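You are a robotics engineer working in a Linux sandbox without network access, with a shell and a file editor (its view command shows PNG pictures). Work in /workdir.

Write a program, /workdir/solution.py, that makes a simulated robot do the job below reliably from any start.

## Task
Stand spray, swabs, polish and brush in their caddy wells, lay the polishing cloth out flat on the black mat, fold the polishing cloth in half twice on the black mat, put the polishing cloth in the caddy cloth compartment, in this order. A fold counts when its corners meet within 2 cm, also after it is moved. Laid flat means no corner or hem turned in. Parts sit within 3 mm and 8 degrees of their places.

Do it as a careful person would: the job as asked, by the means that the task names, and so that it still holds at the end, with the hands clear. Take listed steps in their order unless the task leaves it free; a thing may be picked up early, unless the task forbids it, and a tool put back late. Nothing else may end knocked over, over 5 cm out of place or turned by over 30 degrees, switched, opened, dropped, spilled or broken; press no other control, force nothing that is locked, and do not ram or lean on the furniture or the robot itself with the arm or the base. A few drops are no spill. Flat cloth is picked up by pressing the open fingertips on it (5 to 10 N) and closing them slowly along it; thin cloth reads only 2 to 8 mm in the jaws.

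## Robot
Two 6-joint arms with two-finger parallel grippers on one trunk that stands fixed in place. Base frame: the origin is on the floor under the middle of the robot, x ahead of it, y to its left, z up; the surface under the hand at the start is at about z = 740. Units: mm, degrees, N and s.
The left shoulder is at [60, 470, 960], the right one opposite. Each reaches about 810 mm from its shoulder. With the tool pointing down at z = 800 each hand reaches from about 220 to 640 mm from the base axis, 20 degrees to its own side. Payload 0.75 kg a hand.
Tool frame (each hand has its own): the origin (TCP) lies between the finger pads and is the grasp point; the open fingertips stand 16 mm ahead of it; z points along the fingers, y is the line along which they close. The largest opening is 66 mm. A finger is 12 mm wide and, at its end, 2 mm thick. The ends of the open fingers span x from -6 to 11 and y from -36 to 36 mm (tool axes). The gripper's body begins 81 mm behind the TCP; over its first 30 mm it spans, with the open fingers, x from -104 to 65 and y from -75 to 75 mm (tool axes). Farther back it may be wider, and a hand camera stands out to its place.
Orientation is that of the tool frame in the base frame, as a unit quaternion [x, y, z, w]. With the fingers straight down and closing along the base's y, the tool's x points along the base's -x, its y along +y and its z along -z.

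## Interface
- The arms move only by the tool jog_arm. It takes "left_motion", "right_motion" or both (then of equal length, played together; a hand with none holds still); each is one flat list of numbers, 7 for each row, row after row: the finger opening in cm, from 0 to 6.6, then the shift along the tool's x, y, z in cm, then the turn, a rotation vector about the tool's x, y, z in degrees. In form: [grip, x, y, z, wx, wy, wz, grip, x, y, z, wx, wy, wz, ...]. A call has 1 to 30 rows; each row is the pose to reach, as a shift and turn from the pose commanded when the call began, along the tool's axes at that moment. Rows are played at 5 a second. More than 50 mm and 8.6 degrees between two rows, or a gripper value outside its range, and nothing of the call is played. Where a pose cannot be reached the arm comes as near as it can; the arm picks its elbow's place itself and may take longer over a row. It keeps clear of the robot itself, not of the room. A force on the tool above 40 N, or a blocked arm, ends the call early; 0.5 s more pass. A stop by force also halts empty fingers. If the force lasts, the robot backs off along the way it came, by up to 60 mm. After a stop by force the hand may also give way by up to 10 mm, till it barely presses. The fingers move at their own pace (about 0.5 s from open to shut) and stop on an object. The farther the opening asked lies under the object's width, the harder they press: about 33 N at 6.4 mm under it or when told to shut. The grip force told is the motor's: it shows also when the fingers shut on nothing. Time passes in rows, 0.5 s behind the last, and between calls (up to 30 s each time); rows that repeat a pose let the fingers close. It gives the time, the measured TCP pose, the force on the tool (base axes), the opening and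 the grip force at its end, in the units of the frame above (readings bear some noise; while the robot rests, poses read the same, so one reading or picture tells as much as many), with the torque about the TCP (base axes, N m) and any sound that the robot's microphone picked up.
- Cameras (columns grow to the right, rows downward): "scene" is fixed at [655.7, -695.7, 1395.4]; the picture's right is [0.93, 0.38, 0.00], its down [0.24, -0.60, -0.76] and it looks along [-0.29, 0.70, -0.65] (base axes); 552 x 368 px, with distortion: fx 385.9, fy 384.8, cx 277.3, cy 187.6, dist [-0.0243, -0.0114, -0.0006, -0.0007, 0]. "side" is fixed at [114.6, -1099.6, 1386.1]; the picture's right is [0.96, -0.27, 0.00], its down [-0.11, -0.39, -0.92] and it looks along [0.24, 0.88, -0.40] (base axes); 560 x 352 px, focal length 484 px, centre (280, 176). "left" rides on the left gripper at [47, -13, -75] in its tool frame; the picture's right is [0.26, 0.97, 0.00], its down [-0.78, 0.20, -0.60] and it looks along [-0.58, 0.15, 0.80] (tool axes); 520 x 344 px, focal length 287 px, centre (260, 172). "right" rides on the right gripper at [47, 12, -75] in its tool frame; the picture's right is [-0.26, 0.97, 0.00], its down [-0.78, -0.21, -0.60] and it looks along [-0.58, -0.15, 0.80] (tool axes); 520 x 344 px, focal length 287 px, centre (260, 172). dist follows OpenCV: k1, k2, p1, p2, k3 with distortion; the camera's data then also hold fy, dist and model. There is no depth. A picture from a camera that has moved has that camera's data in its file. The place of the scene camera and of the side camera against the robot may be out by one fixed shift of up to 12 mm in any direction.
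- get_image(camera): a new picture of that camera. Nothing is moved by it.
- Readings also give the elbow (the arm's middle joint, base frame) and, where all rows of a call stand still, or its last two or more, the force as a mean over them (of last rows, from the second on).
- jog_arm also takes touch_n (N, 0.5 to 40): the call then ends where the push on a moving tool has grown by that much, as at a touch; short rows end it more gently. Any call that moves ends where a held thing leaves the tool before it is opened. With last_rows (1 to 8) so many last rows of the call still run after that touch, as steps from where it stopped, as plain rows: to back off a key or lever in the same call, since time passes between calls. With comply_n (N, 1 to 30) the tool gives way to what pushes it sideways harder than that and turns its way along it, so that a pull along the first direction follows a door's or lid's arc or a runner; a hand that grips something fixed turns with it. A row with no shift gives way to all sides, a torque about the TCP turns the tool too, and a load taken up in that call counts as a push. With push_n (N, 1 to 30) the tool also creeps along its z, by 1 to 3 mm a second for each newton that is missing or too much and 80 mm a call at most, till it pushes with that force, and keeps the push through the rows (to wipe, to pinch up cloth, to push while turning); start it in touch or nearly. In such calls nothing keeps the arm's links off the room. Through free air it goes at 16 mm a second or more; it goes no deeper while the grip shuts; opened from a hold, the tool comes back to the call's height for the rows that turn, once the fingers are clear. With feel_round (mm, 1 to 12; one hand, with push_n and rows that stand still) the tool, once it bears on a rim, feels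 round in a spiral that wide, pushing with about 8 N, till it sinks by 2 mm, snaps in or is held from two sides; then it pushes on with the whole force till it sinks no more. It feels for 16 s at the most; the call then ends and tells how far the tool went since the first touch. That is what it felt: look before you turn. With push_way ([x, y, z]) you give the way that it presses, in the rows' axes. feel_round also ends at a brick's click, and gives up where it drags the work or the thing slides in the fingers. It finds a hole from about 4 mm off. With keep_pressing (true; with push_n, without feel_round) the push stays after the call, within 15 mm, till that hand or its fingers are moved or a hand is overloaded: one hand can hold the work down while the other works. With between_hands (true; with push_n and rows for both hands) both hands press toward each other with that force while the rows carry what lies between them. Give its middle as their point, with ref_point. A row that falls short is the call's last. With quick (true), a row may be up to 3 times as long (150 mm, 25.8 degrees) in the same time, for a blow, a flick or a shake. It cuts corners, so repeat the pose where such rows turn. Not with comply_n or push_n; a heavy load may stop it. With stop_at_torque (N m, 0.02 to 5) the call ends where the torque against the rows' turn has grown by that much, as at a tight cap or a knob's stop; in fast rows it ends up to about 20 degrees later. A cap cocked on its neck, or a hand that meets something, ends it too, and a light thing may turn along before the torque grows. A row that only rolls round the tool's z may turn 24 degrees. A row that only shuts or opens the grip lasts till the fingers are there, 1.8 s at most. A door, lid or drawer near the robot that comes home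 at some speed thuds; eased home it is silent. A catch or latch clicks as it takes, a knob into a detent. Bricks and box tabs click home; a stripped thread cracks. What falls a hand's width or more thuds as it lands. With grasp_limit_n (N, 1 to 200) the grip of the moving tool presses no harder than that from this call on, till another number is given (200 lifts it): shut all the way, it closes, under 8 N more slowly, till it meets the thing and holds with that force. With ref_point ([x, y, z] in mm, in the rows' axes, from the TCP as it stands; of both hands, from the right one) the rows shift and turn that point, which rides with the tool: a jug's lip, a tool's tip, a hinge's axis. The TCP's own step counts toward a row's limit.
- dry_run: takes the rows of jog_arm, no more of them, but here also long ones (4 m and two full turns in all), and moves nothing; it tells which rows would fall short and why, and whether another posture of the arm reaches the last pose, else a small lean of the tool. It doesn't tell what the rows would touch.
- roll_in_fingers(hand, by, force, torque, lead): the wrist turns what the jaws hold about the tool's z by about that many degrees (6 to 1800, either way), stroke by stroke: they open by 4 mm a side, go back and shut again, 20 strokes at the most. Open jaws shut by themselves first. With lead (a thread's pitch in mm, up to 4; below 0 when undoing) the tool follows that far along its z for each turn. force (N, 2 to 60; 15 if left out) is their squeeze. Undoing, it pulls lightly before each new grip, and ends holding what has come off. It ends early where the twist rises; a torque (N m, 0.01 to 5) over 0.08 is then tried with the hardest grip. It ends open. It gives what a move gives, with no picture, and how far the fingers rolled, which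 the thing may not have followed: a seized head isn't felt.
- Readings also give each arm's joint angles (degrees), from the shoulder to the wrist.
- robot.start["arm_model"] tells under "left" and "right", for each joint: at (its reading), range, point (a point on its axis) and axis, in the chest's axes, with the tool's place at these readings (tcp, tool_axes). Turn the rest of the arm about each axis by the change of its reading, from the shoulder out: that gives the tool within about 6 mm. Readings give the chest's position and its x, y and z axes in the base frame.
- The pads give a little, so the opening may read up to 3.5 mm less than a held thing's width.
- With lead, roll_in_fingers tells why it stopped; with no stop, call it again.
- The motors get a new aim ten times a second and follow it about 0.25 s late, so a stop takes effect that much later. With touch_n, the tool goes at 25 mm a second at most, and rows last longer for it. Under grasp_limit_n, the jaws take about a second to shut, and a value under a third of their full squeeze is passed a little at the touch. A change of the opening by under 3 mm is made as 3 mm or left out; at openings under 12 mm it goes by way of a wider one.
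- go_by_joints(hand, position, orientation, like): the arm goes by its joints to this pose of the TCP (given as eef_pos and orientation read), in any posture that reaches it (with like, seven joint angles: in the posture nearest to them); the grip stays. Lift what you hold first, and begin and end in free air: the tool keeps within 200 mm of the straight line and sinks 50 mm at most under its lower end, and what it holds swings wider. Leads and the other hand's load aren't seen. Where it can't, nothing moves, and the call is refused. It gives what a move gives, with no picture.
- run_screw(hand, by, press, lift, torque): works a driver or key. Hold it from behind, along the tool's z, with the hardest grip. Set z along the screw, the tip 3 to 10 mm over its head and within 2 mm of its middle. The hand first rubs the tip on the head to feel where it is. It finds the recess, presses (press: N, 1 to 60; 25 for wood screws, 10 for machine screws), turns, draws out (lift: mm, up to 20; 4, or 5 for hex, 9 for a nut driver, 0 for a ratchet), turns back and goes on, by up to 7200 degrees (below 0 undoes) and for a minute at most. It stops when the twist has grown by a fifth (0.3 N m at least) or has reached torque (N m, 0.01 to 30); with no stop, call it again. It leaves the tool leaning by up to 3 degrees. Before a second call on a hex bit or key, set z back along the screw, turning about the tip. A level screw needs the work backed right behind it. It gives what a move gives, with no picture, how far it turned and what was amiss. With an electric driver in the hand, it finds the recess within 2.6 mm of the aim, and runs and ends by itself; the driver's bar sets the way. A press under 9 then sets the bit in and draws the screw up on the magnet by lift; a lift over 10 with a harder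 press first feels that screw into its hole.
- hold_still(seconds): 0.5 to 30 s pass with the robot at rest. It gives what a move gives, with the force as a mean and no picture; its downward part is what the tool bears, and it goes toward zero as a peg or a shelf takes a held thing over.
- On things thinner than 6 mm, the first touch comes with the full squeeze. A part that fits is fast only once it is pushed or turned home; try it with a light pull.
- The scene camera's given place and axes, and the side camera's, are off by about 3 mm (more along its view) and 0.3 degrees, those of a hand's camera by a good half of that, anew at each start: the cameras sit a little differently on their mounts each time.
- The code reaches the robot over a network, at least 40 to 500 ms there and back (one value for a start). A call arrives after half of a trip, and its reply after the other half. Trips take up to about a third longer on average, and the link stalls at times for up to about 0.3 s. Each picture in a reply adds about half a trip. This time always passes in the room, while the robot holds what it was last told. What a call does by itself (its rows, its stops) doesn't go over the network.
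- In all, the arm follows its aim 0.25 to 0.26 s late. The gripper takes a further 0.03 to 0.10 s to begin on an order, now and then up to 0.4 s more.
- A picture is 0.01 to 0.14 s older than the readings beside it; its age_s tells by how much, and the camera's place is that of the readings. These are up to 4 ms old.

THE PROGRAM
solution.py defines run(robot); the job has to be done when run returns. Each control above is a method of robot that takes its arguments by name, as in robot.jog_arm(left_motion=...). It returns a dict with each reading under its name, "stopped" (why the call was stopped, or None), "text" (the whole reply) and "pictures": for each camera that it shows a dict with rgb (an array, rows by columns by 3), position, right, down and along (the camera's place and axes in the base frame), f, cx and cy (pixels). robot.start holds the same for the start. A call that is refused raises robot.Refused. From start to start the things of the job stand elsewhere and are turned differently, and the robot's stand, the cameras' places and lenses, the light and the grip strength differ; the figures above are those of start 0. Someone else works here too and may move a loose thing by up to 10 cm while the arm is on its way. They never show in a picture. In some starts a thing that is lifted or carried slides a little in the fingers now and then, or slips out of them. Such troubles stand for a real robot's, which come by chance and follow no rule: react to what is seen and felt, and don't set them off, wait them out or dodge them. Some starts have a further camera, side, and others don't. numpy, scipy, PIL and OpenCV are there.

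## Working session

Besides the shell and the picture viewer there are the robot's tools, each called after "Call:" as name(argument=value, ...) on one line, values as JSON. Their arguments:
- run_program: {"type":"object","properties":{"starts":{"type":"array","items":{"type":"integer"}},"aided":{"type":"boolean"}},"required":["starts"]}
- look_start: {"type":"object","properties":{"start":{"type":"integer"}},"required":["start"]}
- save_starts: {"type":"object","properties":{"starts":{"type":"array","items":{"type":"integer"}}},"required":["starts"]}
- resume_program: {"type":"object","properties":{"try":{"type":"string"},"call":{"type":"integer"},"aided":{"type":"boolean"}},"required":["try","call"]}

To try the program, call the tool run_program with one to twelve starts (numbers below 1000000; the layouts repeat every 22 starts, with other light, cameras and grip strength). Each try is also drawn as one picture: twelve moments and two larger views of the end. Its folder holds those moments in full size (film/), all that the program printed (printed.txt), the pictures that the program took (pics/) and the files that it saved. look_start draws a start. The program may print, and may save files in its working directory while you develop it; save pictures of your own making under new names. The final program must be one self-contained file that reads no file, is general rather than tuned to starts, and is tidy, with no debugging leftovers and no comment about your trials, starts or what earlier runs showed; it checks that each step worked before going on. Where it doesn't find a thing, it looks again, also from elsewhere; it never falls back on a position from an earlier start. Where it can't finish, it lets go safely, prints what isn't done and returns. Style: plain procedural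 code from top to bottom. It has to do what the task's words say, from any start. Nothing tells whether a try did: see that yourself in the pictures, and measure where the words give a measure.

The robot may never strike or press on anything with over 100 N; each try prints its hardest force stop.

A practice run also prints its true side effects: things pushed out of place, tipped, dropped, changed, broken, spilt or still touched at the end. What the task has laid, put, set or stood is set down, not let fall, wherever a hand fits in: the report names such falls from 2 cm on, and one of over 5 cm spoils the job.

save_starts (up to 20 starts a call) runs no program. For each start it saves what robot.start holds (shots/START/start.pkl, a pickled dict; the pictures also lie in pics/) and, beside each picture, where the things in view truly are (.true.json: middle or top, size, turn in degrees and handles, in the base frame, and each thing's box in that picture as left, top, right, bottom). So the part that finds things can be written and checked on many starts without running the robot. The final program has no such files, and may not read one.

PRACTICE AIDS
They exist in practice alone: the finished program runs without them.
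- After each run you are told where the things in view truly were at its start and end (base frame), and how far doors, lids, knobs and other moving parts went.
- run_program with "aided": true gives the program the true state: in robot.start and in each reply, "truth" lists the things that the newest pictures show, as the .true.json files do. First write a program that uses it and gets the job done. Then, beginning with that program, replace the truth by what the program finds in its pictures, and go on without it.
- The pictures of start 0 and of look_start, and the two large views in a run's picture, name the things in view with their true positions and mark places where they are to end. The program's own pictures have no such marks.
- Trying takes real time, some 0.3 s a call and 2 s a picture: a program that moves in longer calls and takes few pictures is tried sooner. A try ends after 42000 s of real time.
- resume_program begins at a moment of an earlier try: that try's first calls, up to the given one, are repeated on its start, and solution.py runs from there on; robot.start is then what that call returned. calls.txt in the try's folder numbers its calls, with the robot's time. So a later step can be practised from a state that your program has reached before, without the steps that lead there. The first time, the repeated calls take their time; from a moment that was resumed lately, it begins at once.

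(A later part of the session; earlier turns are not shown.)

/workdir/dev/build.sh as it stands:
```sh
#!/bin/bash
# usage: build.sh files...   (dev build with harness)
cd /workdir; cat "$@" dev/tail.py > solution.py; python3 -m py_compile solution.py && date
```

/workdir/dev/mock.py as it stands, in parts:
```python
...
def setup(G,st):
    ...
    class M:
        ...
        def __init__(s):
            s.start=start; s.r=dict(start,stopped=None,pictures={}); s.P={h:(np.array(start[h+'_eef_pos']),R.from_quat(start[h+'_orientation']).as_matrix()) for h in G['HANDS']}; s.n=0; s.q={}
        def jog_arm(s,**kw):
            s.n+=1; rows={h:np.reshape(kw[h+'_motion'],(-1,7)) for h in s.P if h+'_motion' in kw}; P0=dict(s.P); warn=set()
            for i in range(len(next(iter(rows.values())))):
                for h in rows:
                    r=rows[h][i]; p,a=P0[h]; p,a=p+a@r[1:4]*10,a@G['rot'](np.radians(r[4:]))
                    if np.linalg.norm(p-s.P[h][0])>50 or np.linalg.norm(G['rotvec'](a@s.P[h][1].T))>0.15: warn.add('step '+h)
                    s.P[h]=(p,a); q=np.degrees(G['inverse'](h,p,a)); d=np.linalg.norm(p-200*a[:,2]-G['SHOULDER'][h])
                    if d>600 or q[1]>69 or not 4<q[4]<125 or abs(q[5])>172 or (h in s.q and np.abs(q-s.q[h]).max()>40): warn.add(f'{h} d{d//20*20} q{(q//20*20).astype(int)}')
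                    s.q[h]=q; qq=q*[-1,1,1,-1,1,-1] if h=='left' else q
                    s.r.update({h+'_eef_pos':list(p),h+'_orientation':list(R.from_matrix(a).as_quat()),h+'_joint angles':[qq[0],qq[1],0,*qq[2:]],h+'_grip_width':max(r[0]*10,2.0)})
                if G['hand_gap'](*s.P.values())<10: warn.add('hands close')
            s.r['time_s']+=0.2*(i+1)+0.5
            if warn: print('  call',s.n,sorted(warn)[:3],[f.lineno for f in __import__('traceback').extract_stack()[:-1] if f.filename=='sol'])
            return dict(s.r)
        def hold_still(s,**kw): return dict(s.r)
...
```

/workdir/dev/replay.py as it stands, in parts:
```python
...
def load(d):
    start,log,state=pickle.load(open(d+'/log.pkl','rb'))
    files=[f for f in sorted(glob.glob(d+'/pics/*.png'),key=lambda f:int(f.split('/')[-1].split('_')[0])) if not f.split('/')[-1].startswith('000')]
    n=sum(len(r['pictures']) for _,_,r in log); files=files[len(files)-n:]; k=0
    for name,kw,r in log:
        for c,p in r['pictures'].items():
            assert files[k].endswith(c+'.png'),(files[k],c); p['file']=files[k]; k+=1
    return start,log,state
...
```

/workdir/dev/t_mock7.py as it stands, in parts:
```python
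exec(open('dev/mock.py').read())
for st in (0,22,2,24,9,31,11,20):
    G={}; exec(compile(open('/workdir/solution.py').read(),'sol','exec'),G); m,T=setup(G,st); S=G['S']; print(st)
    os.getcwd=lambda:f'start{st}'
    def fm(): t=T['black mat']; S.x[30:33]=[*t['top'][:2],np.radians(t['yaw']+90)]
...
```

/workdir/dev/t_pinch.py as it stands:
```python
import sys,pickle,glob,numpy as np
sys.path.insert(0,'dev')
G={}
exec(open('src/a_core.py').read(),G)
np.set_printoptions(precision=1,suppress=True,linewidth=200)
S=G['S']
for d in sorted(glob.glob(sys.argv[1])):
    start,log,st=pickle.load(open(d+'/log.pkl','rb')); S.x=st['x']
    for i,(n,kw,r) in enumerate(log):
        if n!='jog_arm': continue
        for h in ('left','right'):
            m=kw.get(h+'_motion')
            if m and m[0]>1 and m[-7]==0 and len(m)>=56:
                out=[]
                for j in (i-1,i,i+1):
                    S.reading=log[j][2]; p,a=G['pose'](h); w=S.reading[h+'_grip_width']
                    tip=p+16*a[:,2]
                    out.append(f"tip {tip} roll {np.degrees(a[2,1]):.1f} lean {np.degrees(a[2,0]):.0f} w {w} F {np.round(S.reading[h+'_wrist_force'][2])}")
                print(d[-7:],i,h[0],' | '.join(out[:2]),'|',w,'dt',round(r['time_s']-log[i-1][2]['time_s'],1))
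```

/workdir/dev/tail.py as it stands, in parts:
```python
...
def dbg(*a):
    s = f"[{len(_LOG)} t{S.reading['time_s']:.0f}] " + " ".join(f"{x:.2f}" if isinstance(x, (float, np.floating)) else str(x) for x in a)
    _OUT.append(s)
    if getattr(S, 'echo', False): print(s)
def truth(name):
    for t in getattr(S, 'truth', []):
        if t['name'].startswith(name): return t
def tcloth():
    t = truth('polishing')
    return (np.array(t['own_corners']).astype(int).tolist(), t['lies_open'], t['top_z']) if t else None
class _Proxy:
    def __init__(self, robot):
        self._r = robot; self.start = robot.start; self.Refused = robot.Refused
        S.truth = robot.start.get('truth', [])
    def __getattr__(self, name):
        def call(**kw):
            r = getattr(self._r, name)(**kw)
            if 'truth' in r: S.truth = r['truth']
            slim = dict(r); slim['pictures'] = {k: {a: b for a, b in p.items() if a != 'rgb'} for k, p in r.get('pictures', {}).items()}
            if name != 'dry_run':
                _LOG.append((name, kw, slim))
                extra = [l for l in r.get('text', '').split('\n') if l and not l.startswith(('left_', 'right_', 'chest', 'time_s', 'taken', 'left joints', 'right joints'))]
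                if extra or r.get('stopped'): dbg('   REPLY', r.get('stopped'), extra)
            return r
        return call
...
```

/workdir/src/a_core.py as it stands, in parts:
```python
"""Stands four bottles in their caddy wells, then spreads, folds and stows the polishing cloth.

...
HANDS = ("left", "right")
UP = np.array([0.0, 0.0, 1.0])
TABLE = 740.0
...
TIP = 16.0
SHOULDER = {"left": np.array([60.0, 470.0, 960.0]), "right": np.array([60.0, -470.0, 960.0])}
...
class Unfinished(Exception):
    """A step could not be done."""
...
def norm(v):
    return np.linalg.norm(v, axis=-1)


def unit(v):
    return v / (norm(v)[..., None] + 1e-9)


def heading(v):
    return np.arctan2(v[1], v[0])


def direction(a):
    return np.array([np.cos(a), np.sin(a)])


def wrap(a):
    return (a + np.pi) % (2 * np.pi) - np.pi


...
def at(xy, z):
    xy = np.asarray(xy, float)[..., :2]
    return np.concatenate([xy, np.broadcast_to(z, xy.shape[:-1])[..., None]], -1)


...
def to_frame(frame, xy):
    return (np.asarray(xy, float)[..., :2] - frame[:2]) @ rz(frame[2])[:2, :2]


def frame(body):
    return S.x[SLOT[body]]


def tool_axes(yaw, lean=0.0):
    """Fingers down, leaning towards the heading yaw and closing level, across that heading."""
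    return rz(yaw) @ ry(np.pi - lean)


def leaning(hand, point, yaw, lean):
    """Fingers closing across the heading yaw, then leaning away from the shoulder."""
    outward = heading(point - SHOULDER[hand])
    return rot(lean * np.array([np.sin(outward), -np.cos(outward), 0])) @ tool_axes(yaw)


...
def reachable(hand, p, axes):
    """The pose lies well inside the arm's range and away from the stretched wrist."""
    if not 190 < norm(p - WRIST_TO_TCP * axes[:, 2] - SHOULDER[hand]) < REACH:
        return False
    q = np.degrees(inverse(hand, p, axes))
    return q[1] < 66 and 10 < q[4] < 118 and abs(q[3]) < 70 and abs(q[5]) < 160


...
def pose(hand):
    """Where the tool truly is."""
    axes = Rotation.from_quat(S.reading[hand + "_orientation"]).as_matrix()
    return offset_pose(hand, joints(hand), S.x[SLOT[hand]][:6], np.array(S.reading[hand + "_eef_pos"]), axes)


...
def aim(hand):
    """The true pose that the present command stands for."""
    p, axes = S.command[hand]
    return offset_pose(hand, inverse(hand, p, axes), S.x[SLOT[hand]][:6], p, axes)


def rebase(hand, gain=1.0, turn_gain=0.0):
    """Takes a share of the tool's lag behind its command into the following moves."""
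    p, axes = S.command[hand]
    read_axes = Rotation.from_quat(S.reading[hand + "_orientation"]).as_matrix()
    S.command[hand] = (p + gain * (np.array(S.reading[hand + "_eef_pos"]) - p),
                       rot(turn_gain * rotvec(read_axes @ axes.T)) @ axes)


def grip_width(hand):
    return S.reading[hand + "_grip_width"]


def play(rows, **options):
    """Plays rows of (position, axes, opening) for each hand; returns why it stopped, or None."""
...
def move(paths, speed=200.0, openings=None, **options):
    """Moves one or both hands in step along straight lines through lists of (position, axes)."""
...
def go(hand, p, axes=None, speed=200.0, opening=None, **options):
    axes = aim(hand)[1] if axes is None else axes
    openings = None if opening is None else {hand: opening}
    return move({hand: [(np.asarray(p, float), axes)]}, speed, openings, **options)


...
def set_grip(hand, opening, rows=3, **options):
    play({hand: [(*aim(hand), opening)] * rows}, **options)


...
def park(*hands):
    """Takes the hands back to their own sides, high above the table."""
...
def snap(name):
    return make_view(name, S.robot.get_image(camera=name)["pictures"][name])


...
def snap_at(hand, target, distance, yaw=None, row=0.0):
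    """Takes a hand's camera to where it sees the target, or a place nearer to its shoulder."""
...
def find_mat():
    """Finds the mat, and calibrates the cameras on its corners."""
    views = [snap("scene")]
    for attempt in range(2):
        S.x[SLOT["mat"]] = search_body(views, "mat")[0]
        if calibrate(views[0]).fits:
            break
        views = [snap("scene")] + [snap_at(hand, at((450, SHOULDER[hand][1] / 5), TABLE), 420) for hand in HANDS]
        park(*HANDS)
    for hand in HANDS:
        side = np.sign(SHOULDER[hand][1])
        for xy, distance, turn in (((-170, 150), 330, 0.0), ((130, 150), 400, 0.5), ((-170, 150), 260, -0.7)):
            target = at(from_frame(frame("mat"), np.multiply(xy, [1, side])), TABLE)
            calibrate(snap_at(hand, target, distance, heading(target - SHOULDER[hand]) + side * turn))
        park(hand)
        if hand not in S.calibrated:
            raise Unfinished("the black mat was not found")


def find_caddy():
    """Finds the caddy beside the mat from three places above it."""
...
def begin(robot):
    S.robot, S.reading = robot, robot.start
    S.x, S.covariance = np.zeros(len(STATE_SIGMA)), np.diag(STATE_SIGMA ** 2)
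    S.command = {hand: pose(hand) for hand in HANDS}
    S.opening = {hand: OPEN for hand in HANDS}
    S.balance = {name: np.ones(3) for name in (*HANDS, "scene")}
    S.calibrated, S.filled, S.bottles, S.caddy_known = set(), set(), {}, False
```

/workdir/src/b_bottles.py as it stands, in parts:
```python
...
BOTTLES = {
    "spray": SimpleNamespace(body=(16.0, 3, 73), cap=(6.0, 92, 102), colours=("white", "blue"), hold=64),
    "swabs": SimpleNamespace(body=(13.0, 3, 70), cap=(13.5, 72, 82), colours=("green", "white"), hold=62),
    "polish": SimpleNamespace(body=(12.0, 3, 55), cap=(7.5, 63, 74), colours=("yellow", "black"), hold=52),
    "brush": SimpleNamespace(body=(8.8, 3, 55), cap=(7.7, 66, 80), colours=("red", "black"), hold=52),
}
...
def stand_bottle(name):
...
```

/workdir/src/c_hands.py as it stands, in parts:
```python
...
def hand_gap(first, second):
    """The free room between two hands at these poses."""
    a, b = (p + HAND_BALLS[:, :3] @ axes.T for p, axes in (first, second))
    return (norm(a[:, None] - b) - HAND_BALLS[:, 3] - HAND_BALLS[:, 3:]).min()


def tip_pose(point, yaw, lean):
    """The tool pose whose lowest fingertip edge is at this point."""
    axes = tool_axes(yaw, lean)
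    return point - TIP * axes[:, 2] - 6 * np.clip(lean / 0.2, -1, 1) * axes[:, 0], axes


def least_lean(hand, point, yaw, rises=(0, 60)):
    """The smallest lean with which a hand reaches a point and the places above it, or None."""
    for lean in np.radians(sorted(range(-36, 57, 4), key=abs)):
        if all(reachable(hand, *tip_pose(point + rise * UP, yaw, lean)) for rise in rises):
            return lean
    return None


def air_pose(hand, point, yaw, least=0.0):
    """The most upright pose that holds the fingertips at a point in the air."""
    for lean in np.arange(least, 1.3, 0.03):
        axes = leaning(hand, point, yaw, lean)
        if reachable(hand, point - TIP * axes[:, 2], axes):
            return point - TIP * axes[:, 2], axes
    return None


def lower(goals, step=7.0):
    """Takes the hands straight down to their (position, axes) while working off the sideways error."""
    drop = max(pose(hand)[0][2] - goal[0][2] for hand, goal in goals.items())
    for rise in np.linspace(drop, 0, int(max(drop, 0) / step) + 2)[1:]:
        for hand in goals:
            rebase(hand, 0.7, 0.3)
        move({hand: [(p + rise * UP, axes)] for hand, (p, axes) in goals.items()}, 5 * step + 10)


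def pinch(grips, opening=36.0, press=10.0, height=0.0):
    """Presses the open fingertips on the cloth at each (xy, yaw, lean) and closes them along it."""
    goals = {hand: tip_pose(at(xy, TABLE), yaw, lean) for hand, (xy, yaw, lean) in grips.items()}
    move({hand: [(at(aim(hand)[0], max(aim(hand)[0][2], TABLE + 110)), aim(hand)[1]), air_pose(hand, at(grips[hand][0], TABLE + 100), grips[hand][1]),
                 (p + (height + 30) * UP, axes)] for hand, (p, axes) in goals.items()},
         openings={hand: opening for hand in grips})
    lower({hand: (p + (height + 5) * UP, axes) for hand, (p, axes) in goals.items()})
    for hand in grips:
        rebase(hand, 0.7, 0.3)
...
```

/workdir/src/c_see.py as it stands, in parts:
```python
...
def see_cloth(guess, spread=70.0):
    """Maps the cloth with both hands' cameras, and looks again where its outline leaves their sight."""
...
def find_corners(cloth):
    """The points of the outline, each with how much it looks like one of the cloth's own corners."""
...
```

```bash
cd /workdir
python3 - <<'E'
s=open('/workdir/src/c_hands.py').read()
i=s.index('def tip_pose')
s=s[:i]+'''def tip_pose(point, yaw, lean):
    """The tool pose whose lowest fingertip edge is at this point."""
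    axes = tool_axes(yaw, lean)
    return point - TIP * axes[:, 2] - np.interp(lean, [-0.15, 0.15], [-6, 9]) * axes[:, 0], axes


def least_lean(hand, point, yaw, rises=(0, 60)):
    """The smallest lean with which a hand reaches a point and the places above it, or None."""
    for lean in np.radians(sorted(range(-36, 57, 4), key=abs)):
        if all(reachable(hand, *tip_pose(point + rise * UP, yaw, lean)) for rise in rises):
            return lean
    return None


def air_pose(hand, point, yaw, least=0.0):
    """The most upright pose that holds the fingertips at a point in the air."""
    for lean in np.arange(least, 1.3, 0.03):
        axes = leaning(hand, point, yaw, lean)
        if reachable(hand, point - TIP * axes[:, 2], axes):
            return point - TIP * axes[:, 2], axes
    return None


def lower(goals, step=7.0):
    """Takes the hands straight down to their (position, axes) while working off the sideways error."""
    drop = max(pose(hand)[0][2] - goal[0][2] for hand, goal in goals.items())
    for rise in np.linspace(drop, 0, int(max(drop, 0) / step) + 2)[1:]:
        for hand in goals:
            rebase(hand, 0.7, 0.4)
        move({hand: [(p + rise * UP, axes)] for hand, (p, axes) in goals.items()}, 5 * step + 10)


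def press(hand, widths, force=7.0, shift=(0, 0)):
    """Presses the fingertips down, then takes them through these openings and along the shift."""
    p, axes = aim(hand)
    rows = [(p, axes, S.opening[hand])] * 10
    rows += [(p + s * at(shift, 0), axes, width) for s, width in zip(np.linspace(0, 1, len(widths)), widths)]
    stopped = play({hand: rows}, push_n=force, push_way=[float(v) for v in -S.command[hand][1][2]])
    rebase(hand)
    dbg("press", hand, pose(hand)[0] - p - at(shift, 0), grip_width(hand), S.reading[hand + "_wrist_force"], S.reading["text"][-1:0])
    return stopped


def hover(grips, opening, height=5.0):
    """Brings the open fingertips close above the cloth at each (xy, yaw, lean)."""
    goals = {hand: tip_pose(at(xy, TABLE + height), yaw, lean) for hand, (xy, yaw, lean) in grips.items()}
    move({hand: [(at(aim(hand)[0], max(aim(hand)[0][2], TABLE + 130)), aim(hand)[1]),
                 air_pose(hand, at(grips[hand][0], TABLE + 115), grips[hand][1]), (p + 35 * UP, axes)]
          for hand, (p, axes) in goals.items()}, openings={hand: opening for hand in grips})
    lower(goals)
    return goals


def pinch(grips, opening=36.0, force=7.0):
    """Presses the open fingertips on the cloth at each (xy, yaw, lean) and closes them along it."""
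    goals = hover(grips, opening)
    for hand in grips:
        for _ in range(3):
            S.opening[hand] = grip_width(hand)
            if not press(hand, [*np.arange(grip_width(hand) - 4.5, 3, -4.5), 0, 0], force):
                break
    for _ in range(2):
        move({hand: [(p + 25 * UP, axes)] for hand, (p, axes) in goals.items()}, 50)
    dbg("pinched", {hand: (grip_width(hand), pose(hand)[0] - goals[hand][0]) for hand in grips})
    return all(grip_width(hand) > 0.7 for hand in grips)


def let_go(grips, first=0.0, opening=44.0, force=6.0, height=4.0):
    """Sets the fingertips down at each (xy, yaw, lean), spreads the pinched cloth, and lifts them."""
    goals = {hand: tip_pose(at(xy, TABLE + height), yaw, lean) for hand, (xy, yaw, lean) in grips.items()}
    lower(goals)
    for hand in grips:
        if first:
            set_grip(hand, first, 2)
        if force:
            press(hand, np.linspace(max(first, 12), opening, 8), force)
        else:
            set_grip(hand, opening)
    move({hand: [(p + 60 * UP, axes)] for hand, (p, axes) in goals.items()}, 80)
'''
open('/workdir/src/c_hands.py','w').write(s)
s=open('/workdir/dev/tail.py').read()
s=s.replace("class _Proxy:","""TRUE = {'spray': 'spray', 'swabs': 'swab', 'polish': 'polish b', 'brush': 'lens'}
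def checkpoint(name, **extra):
    dbg('CHECKPOINT', name); _pickle.dump(({k: v for k, v in vars(S).items() if k not in ('robot', 'views')}, extra), open(f'cp_{name}.pkl', 'wb'))
def restore(robot, path):
    st, extra = _pickle.load(open('/workdir/runs/' + path, 'rb')); vars(S).update(st); S.robot = robot; return extra
class _Proxy:""")
s=s.replace("'taken', 'left joints'","'taken', 'stops so far', 'stopped in', 'left joints'")
open('/workdir/dev/tail.py','w').write(s)
E
cat > dev/cx.py <<'E'

import os
START=int(os.getcwd().split('start')[-1].split('_')[0]) if 'start' in os.getcwd() else 0
def corners(tag=''):
    snap('scene'); t=truth('polishing'); dbg('CLOTH',tag, tcloth()); return np.array(t['own_corners'])[:,:2]
def mism(tag):
    c=corners(tag); dbg('MISMATCH',tag,'0-3',c[0]-c[3],'1-2',c[1]-c[2],'0-1',c[0]-c[1],'3-2',c[3]-c[2]); return c
def see(k=None):
    c=corners(); cl=see_cloth(c.mean(0)); cs=find_corners(cl); out=[]
    for i in k or []:
        n=min(cs,key=lambda q:norm(q.point-c[i]))
        out.append((n.point,n.bisector) if norm(n.point-c[i])<15 else (c[i],heading(cl.middle-c[i])))
    return out or c
def show(c,hand='right',d=330,yaw=None):
    snap_at(hand,at(c,TABLE),d,yaw,0.3); park(hand)
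def best_grip(hand,xy,yaws):
    opts=[(abs(l)+0.1*abs(wrap(y-heading(xy-SHOULDER[hand][:2]))),(xy,y,l)) for y in yaws for l in [least_lean(hand,at(xy,TABLE),y)] if l is not None]
    if not opts: raise Unfinished('reach')
    return min(opts,key=lambda o:o[0])[1]
def plan(hand,c,b,end,bf,V):
    opts=[]; o1=heading(end-SHOULDER[hand][:2]); turn=wrap(bf-b)
    for sg in (1,-1):
        close=b+sg*np.pi/4; xy=c+V['inset']*direction(close)+V['across']*direction(b-sg*np.pi/4); o0=heading(xy-SHOULDER[hand][:2])
        kind='A' if abs(np.sin(close+turn))>0.7 else 'B'
        for yaw in (close+np.pi/2,close-np.pi/2):
            rel=wrap(yaw-o0); l=least_lean(hand,at(xy,TABLE),yaw)
            if l is not None and abs(rel+turn-(o1-o0))<2.6:
                opts.append((abs(l)+0.1*abs(rel)+0.7*(kind!=V['kind']),(xy,o0+rel,l),turn,to_frame(np.r_[c,-turn],xy),kind))
    return opts
def plan2(A,B,el,er):
    best=None
    for a in A:
        for b in B:
            g=min(hand_gap(tip_pose(at(a[1][0],TABLE),*a[1][1:]),tip_pose(at(b[1][0],TABLE),*b[1][1:])),hand_gap(tip_pose(at(el+a[3],TABLE),a[1][1]+a[2],0),tip_pose(at(er+b[3],TABLE),b[1][1]+b[2],0)))
            c=a[0]+b[0]+0.1*max(20-g,0)
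            if best is None or c<best[0]: best=(c,a[1:],b[1:])
    return best[1:]
def flatten(V):
    (c3,b3),(c2,b2)=see([3,2]); m=frame('mat'); cy=m[1]+20; xn=max(m[0]-200,240)
    if norm(c3-SHOULDER['left'][:2])>600:
        xy=c3+V['inset']*direction(b3+np.pi/4)+V['across']*direction(b3-np.pi/4); g=best_grip('right',xy,[b3-np.pi/4,b3+3*np.pi/4])
        pinch({'right':g},V['open']); to=np.array([xn+70,cy+100]); turn=wrap(-0.9-b3)*0.7
        to=SHOULDER['right'][:2]+unit(to-SHOULDER['right'][:2])*min(norm(to-SHOULDER['right'][:2]),560)
        move({'right':[air_pose('right',at(xy+(to-xy)*s,TABLE+25),g[1]+turn*s) for s in (0.3,0.6,1)]},100)
        let_go({'right':best_grip('right',to,[g[1]+turn])},**V['rel']); park('right')
        (c3,b3),(c2,b2)=see([3,2])
    el,er=np.array([xn,cy+139]),np.array([xn,cy-139])
    (gl,tl,ol,kl),(gr,tr,orr,kr)=plan2(plan('left',c3,b3,el,-np.pi/4,V),plan('right',c2,b2,er,np.pi/4,V),el,er)
    dbg('grips',gl,kl,gr,kr)
    if not pinch({'left':gl,'right':gr},V['open']): raise Unfinished('pinch')
    snap('left'); snap('right')
    yl,yr=gl[1]+tl,gr[1]+tr; hl,hr=[139-abs(o[1])-(k=='A')*V['open']/2 for o,k in ((ol,kl),(orr,kr))]
    def both(x,z,lean=0.15): return {'left':[air_pose('left',np.array([x,cy+hl,z]),yl,lean)],'right':[air_pose('right',np.array([x,cy-hr,z]),yr,lean)]}
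    mid0=(gl[0]+gr[0])/2; e0=heading(gr[0]-gl[0]); d0=min(norm(gr[0]-gl[0]),hl+hr); path={h:[] for h in HANDS}
    for s,z in ((0,90),(0.25,180),(0.5,250),(0.75,290),(1,300)):
        mid=mid0+(np.array([xn+230,cy])-mid0)*s; e=direction(e0+wrap(-np.pi/2-e0)*s)*(d0+(hl+hr-d0)*s)/2
        path['left'].append(air_pose('left',at(mid-e,TABLE+z),gl[1]+tl*s,0.15)); path['right'].append(air_pose('right',at(mid+e,TABLE+z),gr[1]+tr*s,0.15))
    move(path,130)
    move(both(xn+340,TABLE+275),130); S.robot.hold_still(seconds=1); corners('hang')
    move(both(xn+200,TABLE+135),120)
    move(both(xn+80,TABLE+35),120)
    move(both(xn+15,TABLE+25,0),60); corners('laid')
    g={'left':best_grip('left',np.array([xn+25,cy+hl]),[yl]),'right':best_grip('right',np.array([xn+25,cy-hr]),[yr])}
    checkpoint('laid',g=g)
    let_go(g,**V['rel']); park(*HANDS)
def fold1(V):
    c=see(); checkpoint('flat')
    u=unit(c[0]+c[1]-c[2]-c[3]); v=np.array([-u[1],u[0]]); a=heading(u)
    src={'left':c[0]+139*unit(c[3]-c[0])-22*v,'right':c[1]+139*unit(c[2]-c[1])+22*v}
    g={h:best_grip(h,src[h],[a+s*np.pi/2*V['head']]) for h,s in (('left',-1),('right',1))}
    if not pinch(g,V['open1']): raise Unfinished('pinch')
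    m=frame('mat'); half=norm(src['left']-src['right'])/2-3; mid=(src['left']+src['right'])/2; cy=m[1]+20; xs=max(m[0]-140,290)
    yaw={'left':-np.pi/2*V['head'],'right':np.pi/2*V['head']}
    def both(x,y,z,a=0.0,lean=0.1): return {h:[air_pose(h,at(np.array([x,y])+s*half*direction(a+np.pi/2),TABLE+z),yaw[h]+a,lean)] for h,s in (('left',1),('right',-1))}
    move(both(*mid,165,a),80); move(both(xs+200,cy,160),80); S.robot.hold_still(seconds=1); mism('hang')
    move(both(xs+60,cy,25),80); move(both(xs,cy,18,0,0),50); mism('laid')
    g={h:best_grip(h,np.array([xs,cy+s*half]),[yaw[h]]) for h,s in (('left',1),('right',-1))}
    checkpoint('laid1',g=g)
    let_go(g,opening=24,force=0,height=5); park(*HANDS); c=mism('fold1'); show(c.mean(0)-[70,0],yaw=0.2); checkpoint('fold1')
def fold2(V):
    c=corners(); l,r=(c[0]+c[3])/2,(c[1]+c[2])/2; w=unit(l-r); u=np.array([w[1],-w[0]]); xy=(l+r)/2-V['at2']*u
    g=best_grip('right',xy,[heading(u)]); ok=pinch({'right':g},V['open2'],V['force2']); corners('pinched')
    if ok:
        go('right',*air_pose('right',at(xy,TABLE+170),g[1]),speed=70); S.robot.hold_still(seconds=1); mism('hang')
        go('right',*air_pose('right',at(xy+50*w,TABLE+160),g[1]),speed=70)
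        move({'right':[air_pose('right',at(xy-80*w,TABLE+30),g[1]),air_pose('right',at(xy-130*w,TABLE+20),g[1])]},70); mism('laid')
        let_go({'right':best_grip('right',xy-130*w,[g[1]])},opening=26,force=0,height=7)
    park('right'); c=mism('fold2'); show(xy-60*w,yaw=0.2)
E
cat > dev/e8.py <<'E'
STARTS=[0,1,2,3,5,9,11,12,16,17,19,20]
def run(robot):
    begin(robot); k=STARTS.index(START)
    V=dict(kind='AB'[k%2],inset=[32,40][k//6],across=16,open=36,rel=[dict(first=0,opening=46,force=6),dict(first=16,opening=56,force=6),dict(opening=30,force=0)][k%3],
           head=1,open1=[36,50][k//2%2],at2=68,open2=[40,64][k%2],force2=[5,8,14][k//4])
    dbg('variant',V)
    park(*HANDS); find_mat(); find_caddy()
    for n in BOTTLES: stand_bottle(n)
    park('left'); checkpoint('bottles')
    flatten(V)
    corners('released')
    if truth('polishing')['lies_open']<0.8: see(); return
    fold1(V); fold2(V)
E
cat > dev/t_mock8.py <<'E'
exec(open('dev/mock.py').read())
for st in [0,1,2,3,5,9,11,12,16,17,19,20]:
    os.getcwd=lambda:f'start{st}'
    G={}; exec(compile(open('/workdir/solution.py').read(),'sol','exec'),G); m,T=setup(G,st); S=G['S']; print(st)
    def fm(): t=T['black mat']; S.x[30:33]=[*t['top'][:2],np.radians(t['yaw']+90)]
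    c=np.array(T['polishing cloth']['own_corners'])[:,:2]; st8={'n':0}
    def see(k=None):
        global c
        if k:
            st8['n']+=1
            if st8['n']==2: return [(np.array([335.,20]),-0.9),(np.array([400.,-250]),1.2)]
            e=G['heading'](c[2]-c[3]); return [(c[3],e+.17),(c[2],e+3)]
        mt=S.x[30:33]; cy=mt[1]+20; xn=max(mt[0]-200,240)
        c=np.array([[xn+278,cy+139],[xn+278,cy-139],[xn,cy-139],[xn,cy+139]]); r=c.copy(); c[:,0]=max(mt[0]-140,290)+125; return r
    G.update(find_mat=fm,see=see,snap=lambda n:None,corners=lambda t='':c,truth=lambda n:{'lies_open':1},tcloth=lambda:0,find_caddy=lambda:0,stand_bottle=lambda n:0,checkpoint=lambda *a,**k:0)
    m.r['text']=''
    try: G['_run'](m)
    except Exception as e: print('  EXC',repr(e),[f.lineno for f in __import__('traceback').extract_tb(e.__traceback__)])
    print('  ',[o.replace('np.float64','').replace('array','') for o in G['_OUT'] if 'grips' in o][0][-60:], int(m.r['time_s']))
E
dev/build.sh src/a_core.py src/b_bottles.py src/c_see.py src/c_hands.py dev/cx.py dev/e8.py && python3 dev/t_mock8.py 2>&1 | cut -c1-170
```

```text
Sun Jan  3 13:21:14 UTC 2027
0
  call 43 ['hands close'] [1219, 1189, 1095, 1086, 227, 203]
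  call 44 ['hands close'] [1219, 1189, 1095, 1089, 1069, 227, 203]
  call 45 ['hands close'] [1219, 1189, 1095, 1089, 1069, 227, 203]
  call 46 ['hands close'] [1219, 1189, 1095, 1089, 1069, 227, 203]
  call 47 ['hands close'] [1219, 1189, 1095, 1089, 1069, 227, 203]
  call 48 ['hands close'] [1219, 1189, 1095, 1089, 1069, 227, 203]
  call 49 ['hands close'] [1219, 1189, 1095, 1089, 1069, 227, 203]
  call 50 ['hands close'] [1219, 1189, 1099, 1077, 203]
  call 51 ['hands close'] [1219, 1189, 1099, 1077, 203]
  call 52 ['hands close'] [1219, 1189, 1102, 227, 203]
  call 53 ['hands close'] [1219, 1189, 1102, 227, 203]
  call 54 ['hands close'] [1219, 1193, 227, 203]
  call 57 ['hands close'] [1219, 1194, 227, 203]
  call 58 ['hands close'] [1219, 1197, 1110, 1069, 227, 203]
  call 59 ['hands close'] [1219, 1197, 1110, 1069, 227, 203]
  call 60 ['hands close'] [1219, 1197, 1117, 247, 203]
  call 61 ['hands close'] [1219, 1197, 1117, 247, 203]
  call 62 ['hands close'] [1219, 1197, 1118, 227, 203]
  call 63 ['hands close'] [1219, 1197, 270, 227, 203]
   0.0)) A (([ 401.8, -214.3]), (0.41460183660255157), (0.0)) A 143
1
  call 47 ['hands close'] [1219, 1189, 1095, 1086, 227, 203]
  call 48 ['hands close'] [1219, 1189, 1095, 1089, 1069, 227, 203]
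  call 49 ['hands close'] [1219, 1189, 1095, 1089, 1069, 227, 203]
  call 50 ['hands close'] [1219, 1189, 1095, 1089, 1069, 227, 203]
  call 51 ['hands close'] [1219, 1189, 1095, 1089, 1069, 227, 203]
  call 52 ['hands close'] [1219, 1189, 1095, 1089, 1069, 227, 203]
  call 53 ['hands close'] [1219, 1189, 1095, 1089, 1069, 227, 203]
  call 54 ['hands close'] [1219, 1189, 1099, 1077, 203]
  call 55 ['hands close'] [1219, 1189, 1099, 1077, 203]
  call 56 ['hands close'] [1219, 1189, 1102, 227, 203]
  call 57 ['hands close'] [1219, 1189, 1102, 227, 203]
  call 58 ['hands close'] [1219, 1193, 227, 203]
  call 61 ['hands close'] [1219, 1194, 227, 203]
  call 62 ['hands close'] [1219, 1197, 1110, 1069, 227, 203]
  call 63 ['hands close'] [1219, 1197, 1110, 1069, 227, 203]
  call 64 ['hands close'] [1219, 1197, 1117, 247, 203]
  call 65 ['hands close'] [1219, 1197, 1117, 247, 203]
  call 66 ['hands close'] [1219, 1197, 1118, 227, 203]
  call 67 ['hands close'] [1219, 1197, 270, 227, 203]
   0.0)) B (([ 422.8, -222.5]), (-1.1561944901923449), (0.0)) B 150
2
  call 44 ['hands close'] [1219, 1189, 1095, 1086, 227, 203]
  call 45 ['hands close'] [1219, 1189, 1095, 1089, 1069, 227, 203]
  call 46 ['hands close'] [1219, 1189, 1095, 1089, 1069, 227, 203]
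  call 47 ['hands close'] [1219, 1189, 1095, 1089, 1069, 227, 203]
  call 48 ['hands close'] [1219, 1189, 1095, 1089, 1069, 227, 203]
  call 49 ['hands close'] [1219, 1189, 1095, 1089, 1069, 227, 203]
  call 50 ['hands close'] [1219, 1189, 1095, 1089, 1069, 227, 203]
  call 51 ['hands close'] [1219, 1189, 1099, 1077, 203]
  call 52 ['hands close'] [1219, 1189, 1099, 1077, 203]
  call 53 ['hands close'] [1219, 1189, 1102, 227, 203]
  call 54 ['hands close'] [1219, 1189, 1102, 227, 203]
  call 58 ['hands close'] [1219, 1194, 227, 203]
  call 59 ['hands close'] [1219, 1197, 1110, 1069, 227, 203]
  call 60 ['hands close'] [1219, 1197, 1110, 1069, 227, 203]
  call 61 ['hands close'] [1219, 1197, 1117, 247, 203]
  call 62 ['hands close'] [1219, 1197, 1117, 247, 203]
  call 63 ['hands close'] [1219, 1197, 1118, 227, 203]
  call 64 ['hands close'] [1219, 1197, 270, 227, 203]
   0.0)) A (([ 401.8, -214.3]), (0.41460183660255157), (0.0)) A 136
3
  call 44 ['hands close'] [1219, 1189, 1095, 1086, 227, 203]
  call 45 ['hands close'] [1219, 1189, 1095, 1089, 1069, 227, 203]
  call 46 ['hands close'] [1219, 1189, 1095, 1089, 1069, 227, 203]
  call 47 ['hands close'] [1219, 1189, 1095, 1089, 1069, 227, 203]
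  call 48 ['hands close'] [1219, 1189, 1095, 1089, 1069, 227, 203]
  call 49 ['hands close'] [1219, 1189, 1095, 1089, 1069, 227, 203]
  call 50 ['hands close'] [1219, 1189, 1095, 1089, 1069, 227, 203]
  call 51 ['hands close'] [1219, 1189, 1099, 1077, 203]
  call 52 ['hands close'] [1219, 1189, 1099, 1077, 203]
  call 53 ['hands close'] [1219, 1189, 1102, 227, 203]
  call 54 ['hands close'] [1219, 1189, 1102, 227, 203]
  call 55 ['hands close'] [1219, 1193, 227, 203]
  call 58 ['hands close'] [1219, 1194, 227, 203]
  call 59 ['hands close'] [1219, 1197, 1110, 1069, 227, 203]
  call 60 ['hands close'] [1219, 1197, 1110, 1069, 227, 203]
  call 61 ['hands close'] [1219, 1197, 1117, 247, 203]
  call 62 ['hands close'] [1219, 1197, 1117, 247, 203]
  call 63 ['hands close'] [1219, 1197, 1118, 227, 203]
  call 64 ['hands close'] [1219, 1197, 270, 227, 203]
   0.0)) B (([ 422.8, -222.5]), (-1.1561944901923449), (0.0)) B 148
5
  call 47 ['hands close'] [1219, 1189, 1095, 1086, 227, 203]
  call 48 ['hands close'] [1219, 1189, 1095, 1089, 1069, 227, 203]
  call 49 ['hands close'] [1219, 1189, 1095, 1089, 1069, 227, 203]
  call 50 ['hands close'] [1219, 1189, 1095, 1089, 1069, 227, 203]
  call 51 ['hands close'] [1219, 1189, 1095, 1089, 1069, 227, 203]
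  call 52 ['hands close'] [1219, 1189, 1095, 1089, 1069, 227, 203]
  call 53 ['hands close'] [1219, 1189, 1095, 1089, 1069, 227, 203]
  call 54 ['hands close'] [1219, 1189, 1099, 1077, 203]
  call 55 ['hands close'] [1219, 1189, 1099, 1077, 203]
  call 56 ['hands close'] [1219, 1189, 1102, 227, 203]
  call 57 ['hands close'] [1219, 1189, 1102, 227, 203]
  call 58 ['hands close'] [1219, 1193, 227, 203]
  call 61 ['hands close'] [1219, 1194, 227, 203]
  call 62 ['hands close'] [1219, 1197, 1110, 1069, 227, 203]
  call 63 ['hands close'] [1219, 1197, 1110, 1069, 227, 203]
  call 64 ['hands close'] [1219, 1197, 1117, 247, 203]
  call 65 ['hands close'] [1219, 1197, 1117, 247, 203]
  call 66 ['hands close'] [1219, 1197, 1118, 227, 203]
  call 67 ['hands close'] [1219, 1197, 270, 227, 203]
   0.0)) A (([ 401.8, -214.3]), (0.41460183660255157), (0.0)) A 148
9
  call 44 ['hands close'] [1219, 1189, 1095, 1086, 227, 203]
  call 45 ['hands close'] [1219, 1189, 1095, 1089, 1069, 227, 203]
  call 46 ['hands close'] [1219, 1189, 1095, 1089, 1069, 227, 203]
  call 47 ['hands close'] [1219, 1189, 1095, 1089, 1069, 227, 203]
  call 48 ['hands close'] [1219, 1189, 1095, 1089, 1069, 227, 203]
  call 49 ['hands close'] [1219, 1189, 1095, 1089, 1069, 227, 203]
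  call 50 ['hands close'] [1219, 1189, 1095, 1089, 1069, 227, 203]
  call 51 ['hands close'] [1219, 1189, 1099, 1077, 203]
  call 52 ['hands close'] [1219, 1189, 1099, 1077, 203]
  call 53 ['hands close'] [1219, 1189, 1102, 227, 203]
  call 54 ['hands close'] [1219, 1189, 1102, 227, 203]
  call 55 ['hands close'] [1219, 1193, 227, 203]
  call 58 ['hands close'] [1219, 1194, 227, 203]
  call 59 ['hands close'] [1219, 1197, 1110, 1069, 227, 203]
  call 60 ['hands close'] [1219, 1197, 1110, 1069, 227, 203]
  call 61 ['hands close'] [1219, 1197, 1117, 247, 203]
  call 62 ['hands close'] [1219, 1197, 1117, 247, 203]
  call 63 ['hands close'] [1219, 1197, 1118, 227, 203]
  call 64 ['hands close'] [1219, 1197, 270, 227, 203]
   0.0)) B (([ 422.8, -222.5]), (-1.1561944901923449), (0.0)) B 138
11
  call 45 ['hands close'] [1219, 1189, 1095, 1086, 227, 203]
  call 46 ['hands close'] [1219, 1189, 1095, 1089, 1069, 227, 203]
  call 47 ['hands close'] [1219, 1189, 1095, 1089, 1069, 227, 203]
  call 48 ['hands close'] [1219, 1189, 1095, 1089, 1069, 227, 203]
  call 49 ['hands close'] [1219, 1189, 1095, 1089, 1069, 227, 203]
  call 50 ['hands close'] [1219, 1189, 1095, 1089, 1069, 227, 203]
  call 51 ['hands close'] [1219, 1189, 1095, 1089, 1069, 227, 203]
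  call 52 ['hands close'] [1219, 1189, 1099, 1077, 203]
  call 53 ['hands close'] [1219, 1189, 1099, 1077, 203]
  call 54 ['hands close'] [1219, 1189, 1102, 227, 203]
  call 55 ['hands close'] [1219, 1189, 1102, 227, 203]
  call 56 ['hands close'] [1219, 1193, 227, 203]
  call 59 ['hands close'] [1219, 1194, 227, 203]
  call 60 ['hands close'] [1219, 1197, 1110, 1069, 227, 203]
  call 61 ['hands close'] [1219, 1197, 1110, 1069, 227, 203]
  call 62 ['hands close'] [1219, 1197, 1117, 247, 203]
  call 63 ['hands close'] [1219, 1197, 1117, 247, 203]
  call 64 ['hands close'] [1219, 1197, 1118, 227, 203]
  call 65 ['hands close'] [1219, 1197, 270, 227, 203]
   0.0)) A (([ 398.5, -206.9]), (0.41460183660255145), (0.0)) A 146
12
  call 48 ['hands close'] [1219, 1189, 1095, 1086, 227, 203]
  call 49 ['hands close'] [1219, 1189, 1095, 1089, 1069, 227, 203]
  call 50 ['hands close'] [1219, 1189, 1095, 1089, 1069, 227, 203]
  call 51 ['hands close'] [1219, 1189, 1095, 1089, 1069, 227, 203]
  call 52 ['hands close'] [1219, 1189, 1095, 1089, 1069, 227, 203]
  call 53 ['hands close'] [1219, 1189, 1095, 1089, 1069, 227, 203]
  call 54 ['hands close'] [1219, 1189, 1095, 1089, 1069, 227, 203]
  call 55 ['hands close'] [1219, 1189, 1099, 1077, 203]
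  call 56 ['hands close'] [1219, 1189, 1099, 1077, 203]
  call 57 ['hands close'] [1219, 1189, 1102, 227, 203]
  call 58 ['hands close'] [1219, 1189, 1102, 227, 203]
  call 59 ['hands close'] [1219, 1193, 227, 203]
  call 62 ['hands close'] [1219, 1194, 227, 203]
  call 63 ['hands close'] [1219, 1197, 1110, 1069, 227, 203]
  call 64 ['hands close'] [1219, 1197, 1110, 1069, 227, 203]
  call 65 ['hands close'] [1219, 1197, 1117, 247, 203]
  call 66 ['hands close'] [1219, 1197, 1117, 247, 203]
  call 67 ['hands close'] [1219, 1197, 1118, 227, 203]
  call 68 ['hands close'] [1219, 1197, 270, 227, 203]
   0.0)) B (([ 430.2, -219.2]), (-1.1561944901923449), (0.0)) B 151
16
  call 44 ['hands close'] [1219, 1189, 1095, 1086, 227, 203]
  call 45 ['hands close'] [1219, 1189, 1095, 1089, 1069, 227, 203]
  call 46 ['hands close'] [1219, 1189, 1095, 1089, 1069, 227, 203]
  call 47 ['hands close'] [1219, 1189, 1095, 1089, 1069, 227, 203]
  call 48 ['hands close'] [1219, 1189, 1095, 1089, 1069, 227, 203]
  call 49 ['hands close'] [1219, 1189, 1095, 1089, 1069, 227, 203]
  call 50 ['hands close'] [1219, 1189, 1095, 1089, 1069, 227, 203]
  call 51 ['hands close'] [1219, 1189, 1099, 1077, 203]
  call 52 ['hands close'] [1219, 1189, 1099, 1077, 203]
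  call 53 ['hands close'] [1219, 1189, 1102, 227, 203]
  call 54 ['hands close'] [1219, 1189, 1102, 227, 203]
  call 55 ['hands close'] [1219, 1193, 227, 203]
  call 58 ['hands close'] [1219, 1194, 227, 203]
  call 59 ['hands close'] [1219, 1197, 1110, 1069, 227, 203]
  call 60 ['hands close'] [1219, 1197, 1110, 1069, 227, 203]
  call 61 ['hands close'] [1219, 1197, 1117, 247, 203]
  call 62 ['hands close'] [1219, 1197, 1117, 247, 203]
  call 63 ['hands close'] [1219, 1197, 1118, 227, 203]
  call 64 ['hands close'] [1219, 1197, 270, 227, 203]
   0.0)) A (([ 398.5, -206.9]), (0.41460183660255145), (0.0)) A 135
17
  call 44 ['hands close'] [1219, 1189, 1095, 1086, 227, 203]
  call 45 ['hands close'] [1219, 1189, 1095, 1089, 1069, 227, 203]
  call 46 ['hands close'] [1219, 1189, 1095, 1089, 1069, 227, 203]
  call 47 ['hands close'] [1219, 1189, 1095, 1089, 1069, 227, 203]
  call 48 ['hands close'] [1219, 1189, 1095, 1089, 1069, 227, 203]
  call 49 ['hands close'] [1219, 1189, 1095, 1089, 1069, 227, 203]
  call 50 ['hands close'] [1219, 1189, 1095, 1089, 1069, 227, 203]
  call 51 ['hands close'] [1219, 1189, 1099, 1077, 203]
  call 52 ['hands close'] [1219, 1189, 1099, 1077, 203]
  call 53 ['hands close'] [1219, 1189, 1102, 227, 203]
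  call 54 ['hands close'] [1219, 1189, 1102, 227, 203]
  call 55 ['hands close'] [1219, 1193, 227, 203]
  call 58 ['hands close'] [1219, 1194, 227, 203]
  call 59 ['hands close'] [1219, 1197, 1110, 1069, 227, 203]
  call 60 ['hands close'] [1219, 1197, 1110, 1069, 227, 203]
  call 61 ['hands close'] [1219, 1197, 1117, 247, 203]
  call 62 ['hands close'] [1219, 1197, 1117, 247, 203]
  call 63 ['hands close'] [1219, 1197, 1118, 227, 203]
  call 64 ['hands close'] [1219, 1197, 270, 227, 203]
   0.0)) B (([ 430.2, -219.2]), (-1.1561944901923449), (0.0)) B 146
19
  call 48 ['hands close'] [1219, 1189, 1095, 1086, 227, 203]
  call 49 ['hands close'] [1219, 1189, 1095, 1089, 1069, 227, 203]
  call 50 ['hands close'] [1219, 1189, 1095, 1089, 1069, 227, 203]
  call 51 ['hands close'] [1219, 1189, 1095, 1089, 1069, 227, 203]
  call 52 ['hands close'] [1219, 1189, 1095, 1089, 1069, 227, 203]
  call 53 ['hands close'] [1219, 1189, 1095, 1089, 1069, 227, 203]
  call 54 ['hands close'] [1219, 1189, 1095, 1089, 1069, 227, 203]
  call 55 ['hands close'] [1219, 1189, 1099, 1077, 203]
  call 56 ['hands close'] [1219, 1189, 1099, 1077, 203]
  call 57 ['hands close'] [1219, 1189, 1102, 227, 203]
  call 58 ['hands close'] [1219, 1189, 1102, 227, 203]
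  call 59 ['hands close'] [1219, 1193, 227, 203]
  call 62 ['hands close'] [1219, 1194, 227, 203]
  call 63 ['hands close'] [1219, 1197, 1110, 1069, 227, 203]
  call 64 ['hands close'] [1219, 1197, 1110, 1069, 227, 203]
  call 65 ['hands close'] [1219, 1197, 1117, 247, 203]
  call 66 ['hands close'] [1219, 1197, 1117, 247, 203]
  call 67 ['hands close'] [1219, 1197, 1118, 227, 203]
  call 68 ['hands close'] [1219, 1197, 270, 227, 203]
   0.0)) A (([ 398.5, -206.9]), (0.41460183660255145), (0.0)) A 149
20
  call 45 ['hands close'] [1219, 1189, 1095, 1086, 227, 203]
  call 46 ['hands close'] [1219, 1189, 1095, 1089, 1069, 227, 203]
  call 47 ['hands close'] [1219, 1189, 1095, 1089, 1069, 227, 203]
  call 48 ['hands close'] [1219, 1189, 1095, 1089, 1069, 227, 203]
  call 49 ['hands close'] [1219, 1189, 1095, 1089, 1069, 227, 203]
  call 50 ['hands close'] [1219, 1189, 1095, 1089, 1069, 227, 203]
  call 51 ['hands close'] [1219, 1189, 1095, 1089, 1069, 227, 203]
  call 52 ['hands close'] [1219, 1189, 1099, 1077, 203]
  call 53 ['hands close'] [1219, 1189, 1099, 1077, 203]
  call 54 ['hands close'] [1219, 1189, 1102, 227, 203]
  call 55 ['hands close'] [1219, 1189, 1102, 227, 203]
  call 56 ['hands close'] [1219, 1193, 227, 203]
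  call 59 ['hands close'] [1219, 1194, 227, 203]
  call 60 ['hands close'] [1219, 1197, 1110, 1069, 227, 203]
  call 61 ['hands close'] [1219, 1197, 1110, 1069, 227, 203]
  call 62 ['hands close'] [1219, 1197, 1117, 247, 203]
  call 63 ['hands close'] [1219, 1197, 1117, 247, 203]
  call 64 ['hands close'] [1219, 1197, 1118, 227, 203]
  call 65 ['hands close'] [1219, 1197, 270, 227, 203]
   0.0)) B (([ 430.2, -219.2]), (-1.1561944901923449), (0.0)) B 140
```

```bash
cd /workdir && sed -i 's/head=1,/head=-1,/' dev/e8.py && python3 - <<'E'
s=open('/workdir/dev/mock.py').read()
s=s.replace("if warn: print(","if warn and not warn<=s.seen: s.seen|=warn; print(").replace("s.n=0; s.q={}","s.n=0; s.q={}; s.seen=set()")
open('/workdir/dev/mock.py','w').write(s)
E
dev/build.sh src/a_core.py src/b_bottles.py src/c_see.py src/c_hands.py dev/cx.py dev/e8.py && python3 dev/t_mock8.py 2>&1 | grep -v "0.0))" | cut -c1-150 | head -30
```

```text
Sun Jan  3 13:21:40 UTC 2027
0
1
2
3
5
9
11
12
16
17
19
20
```

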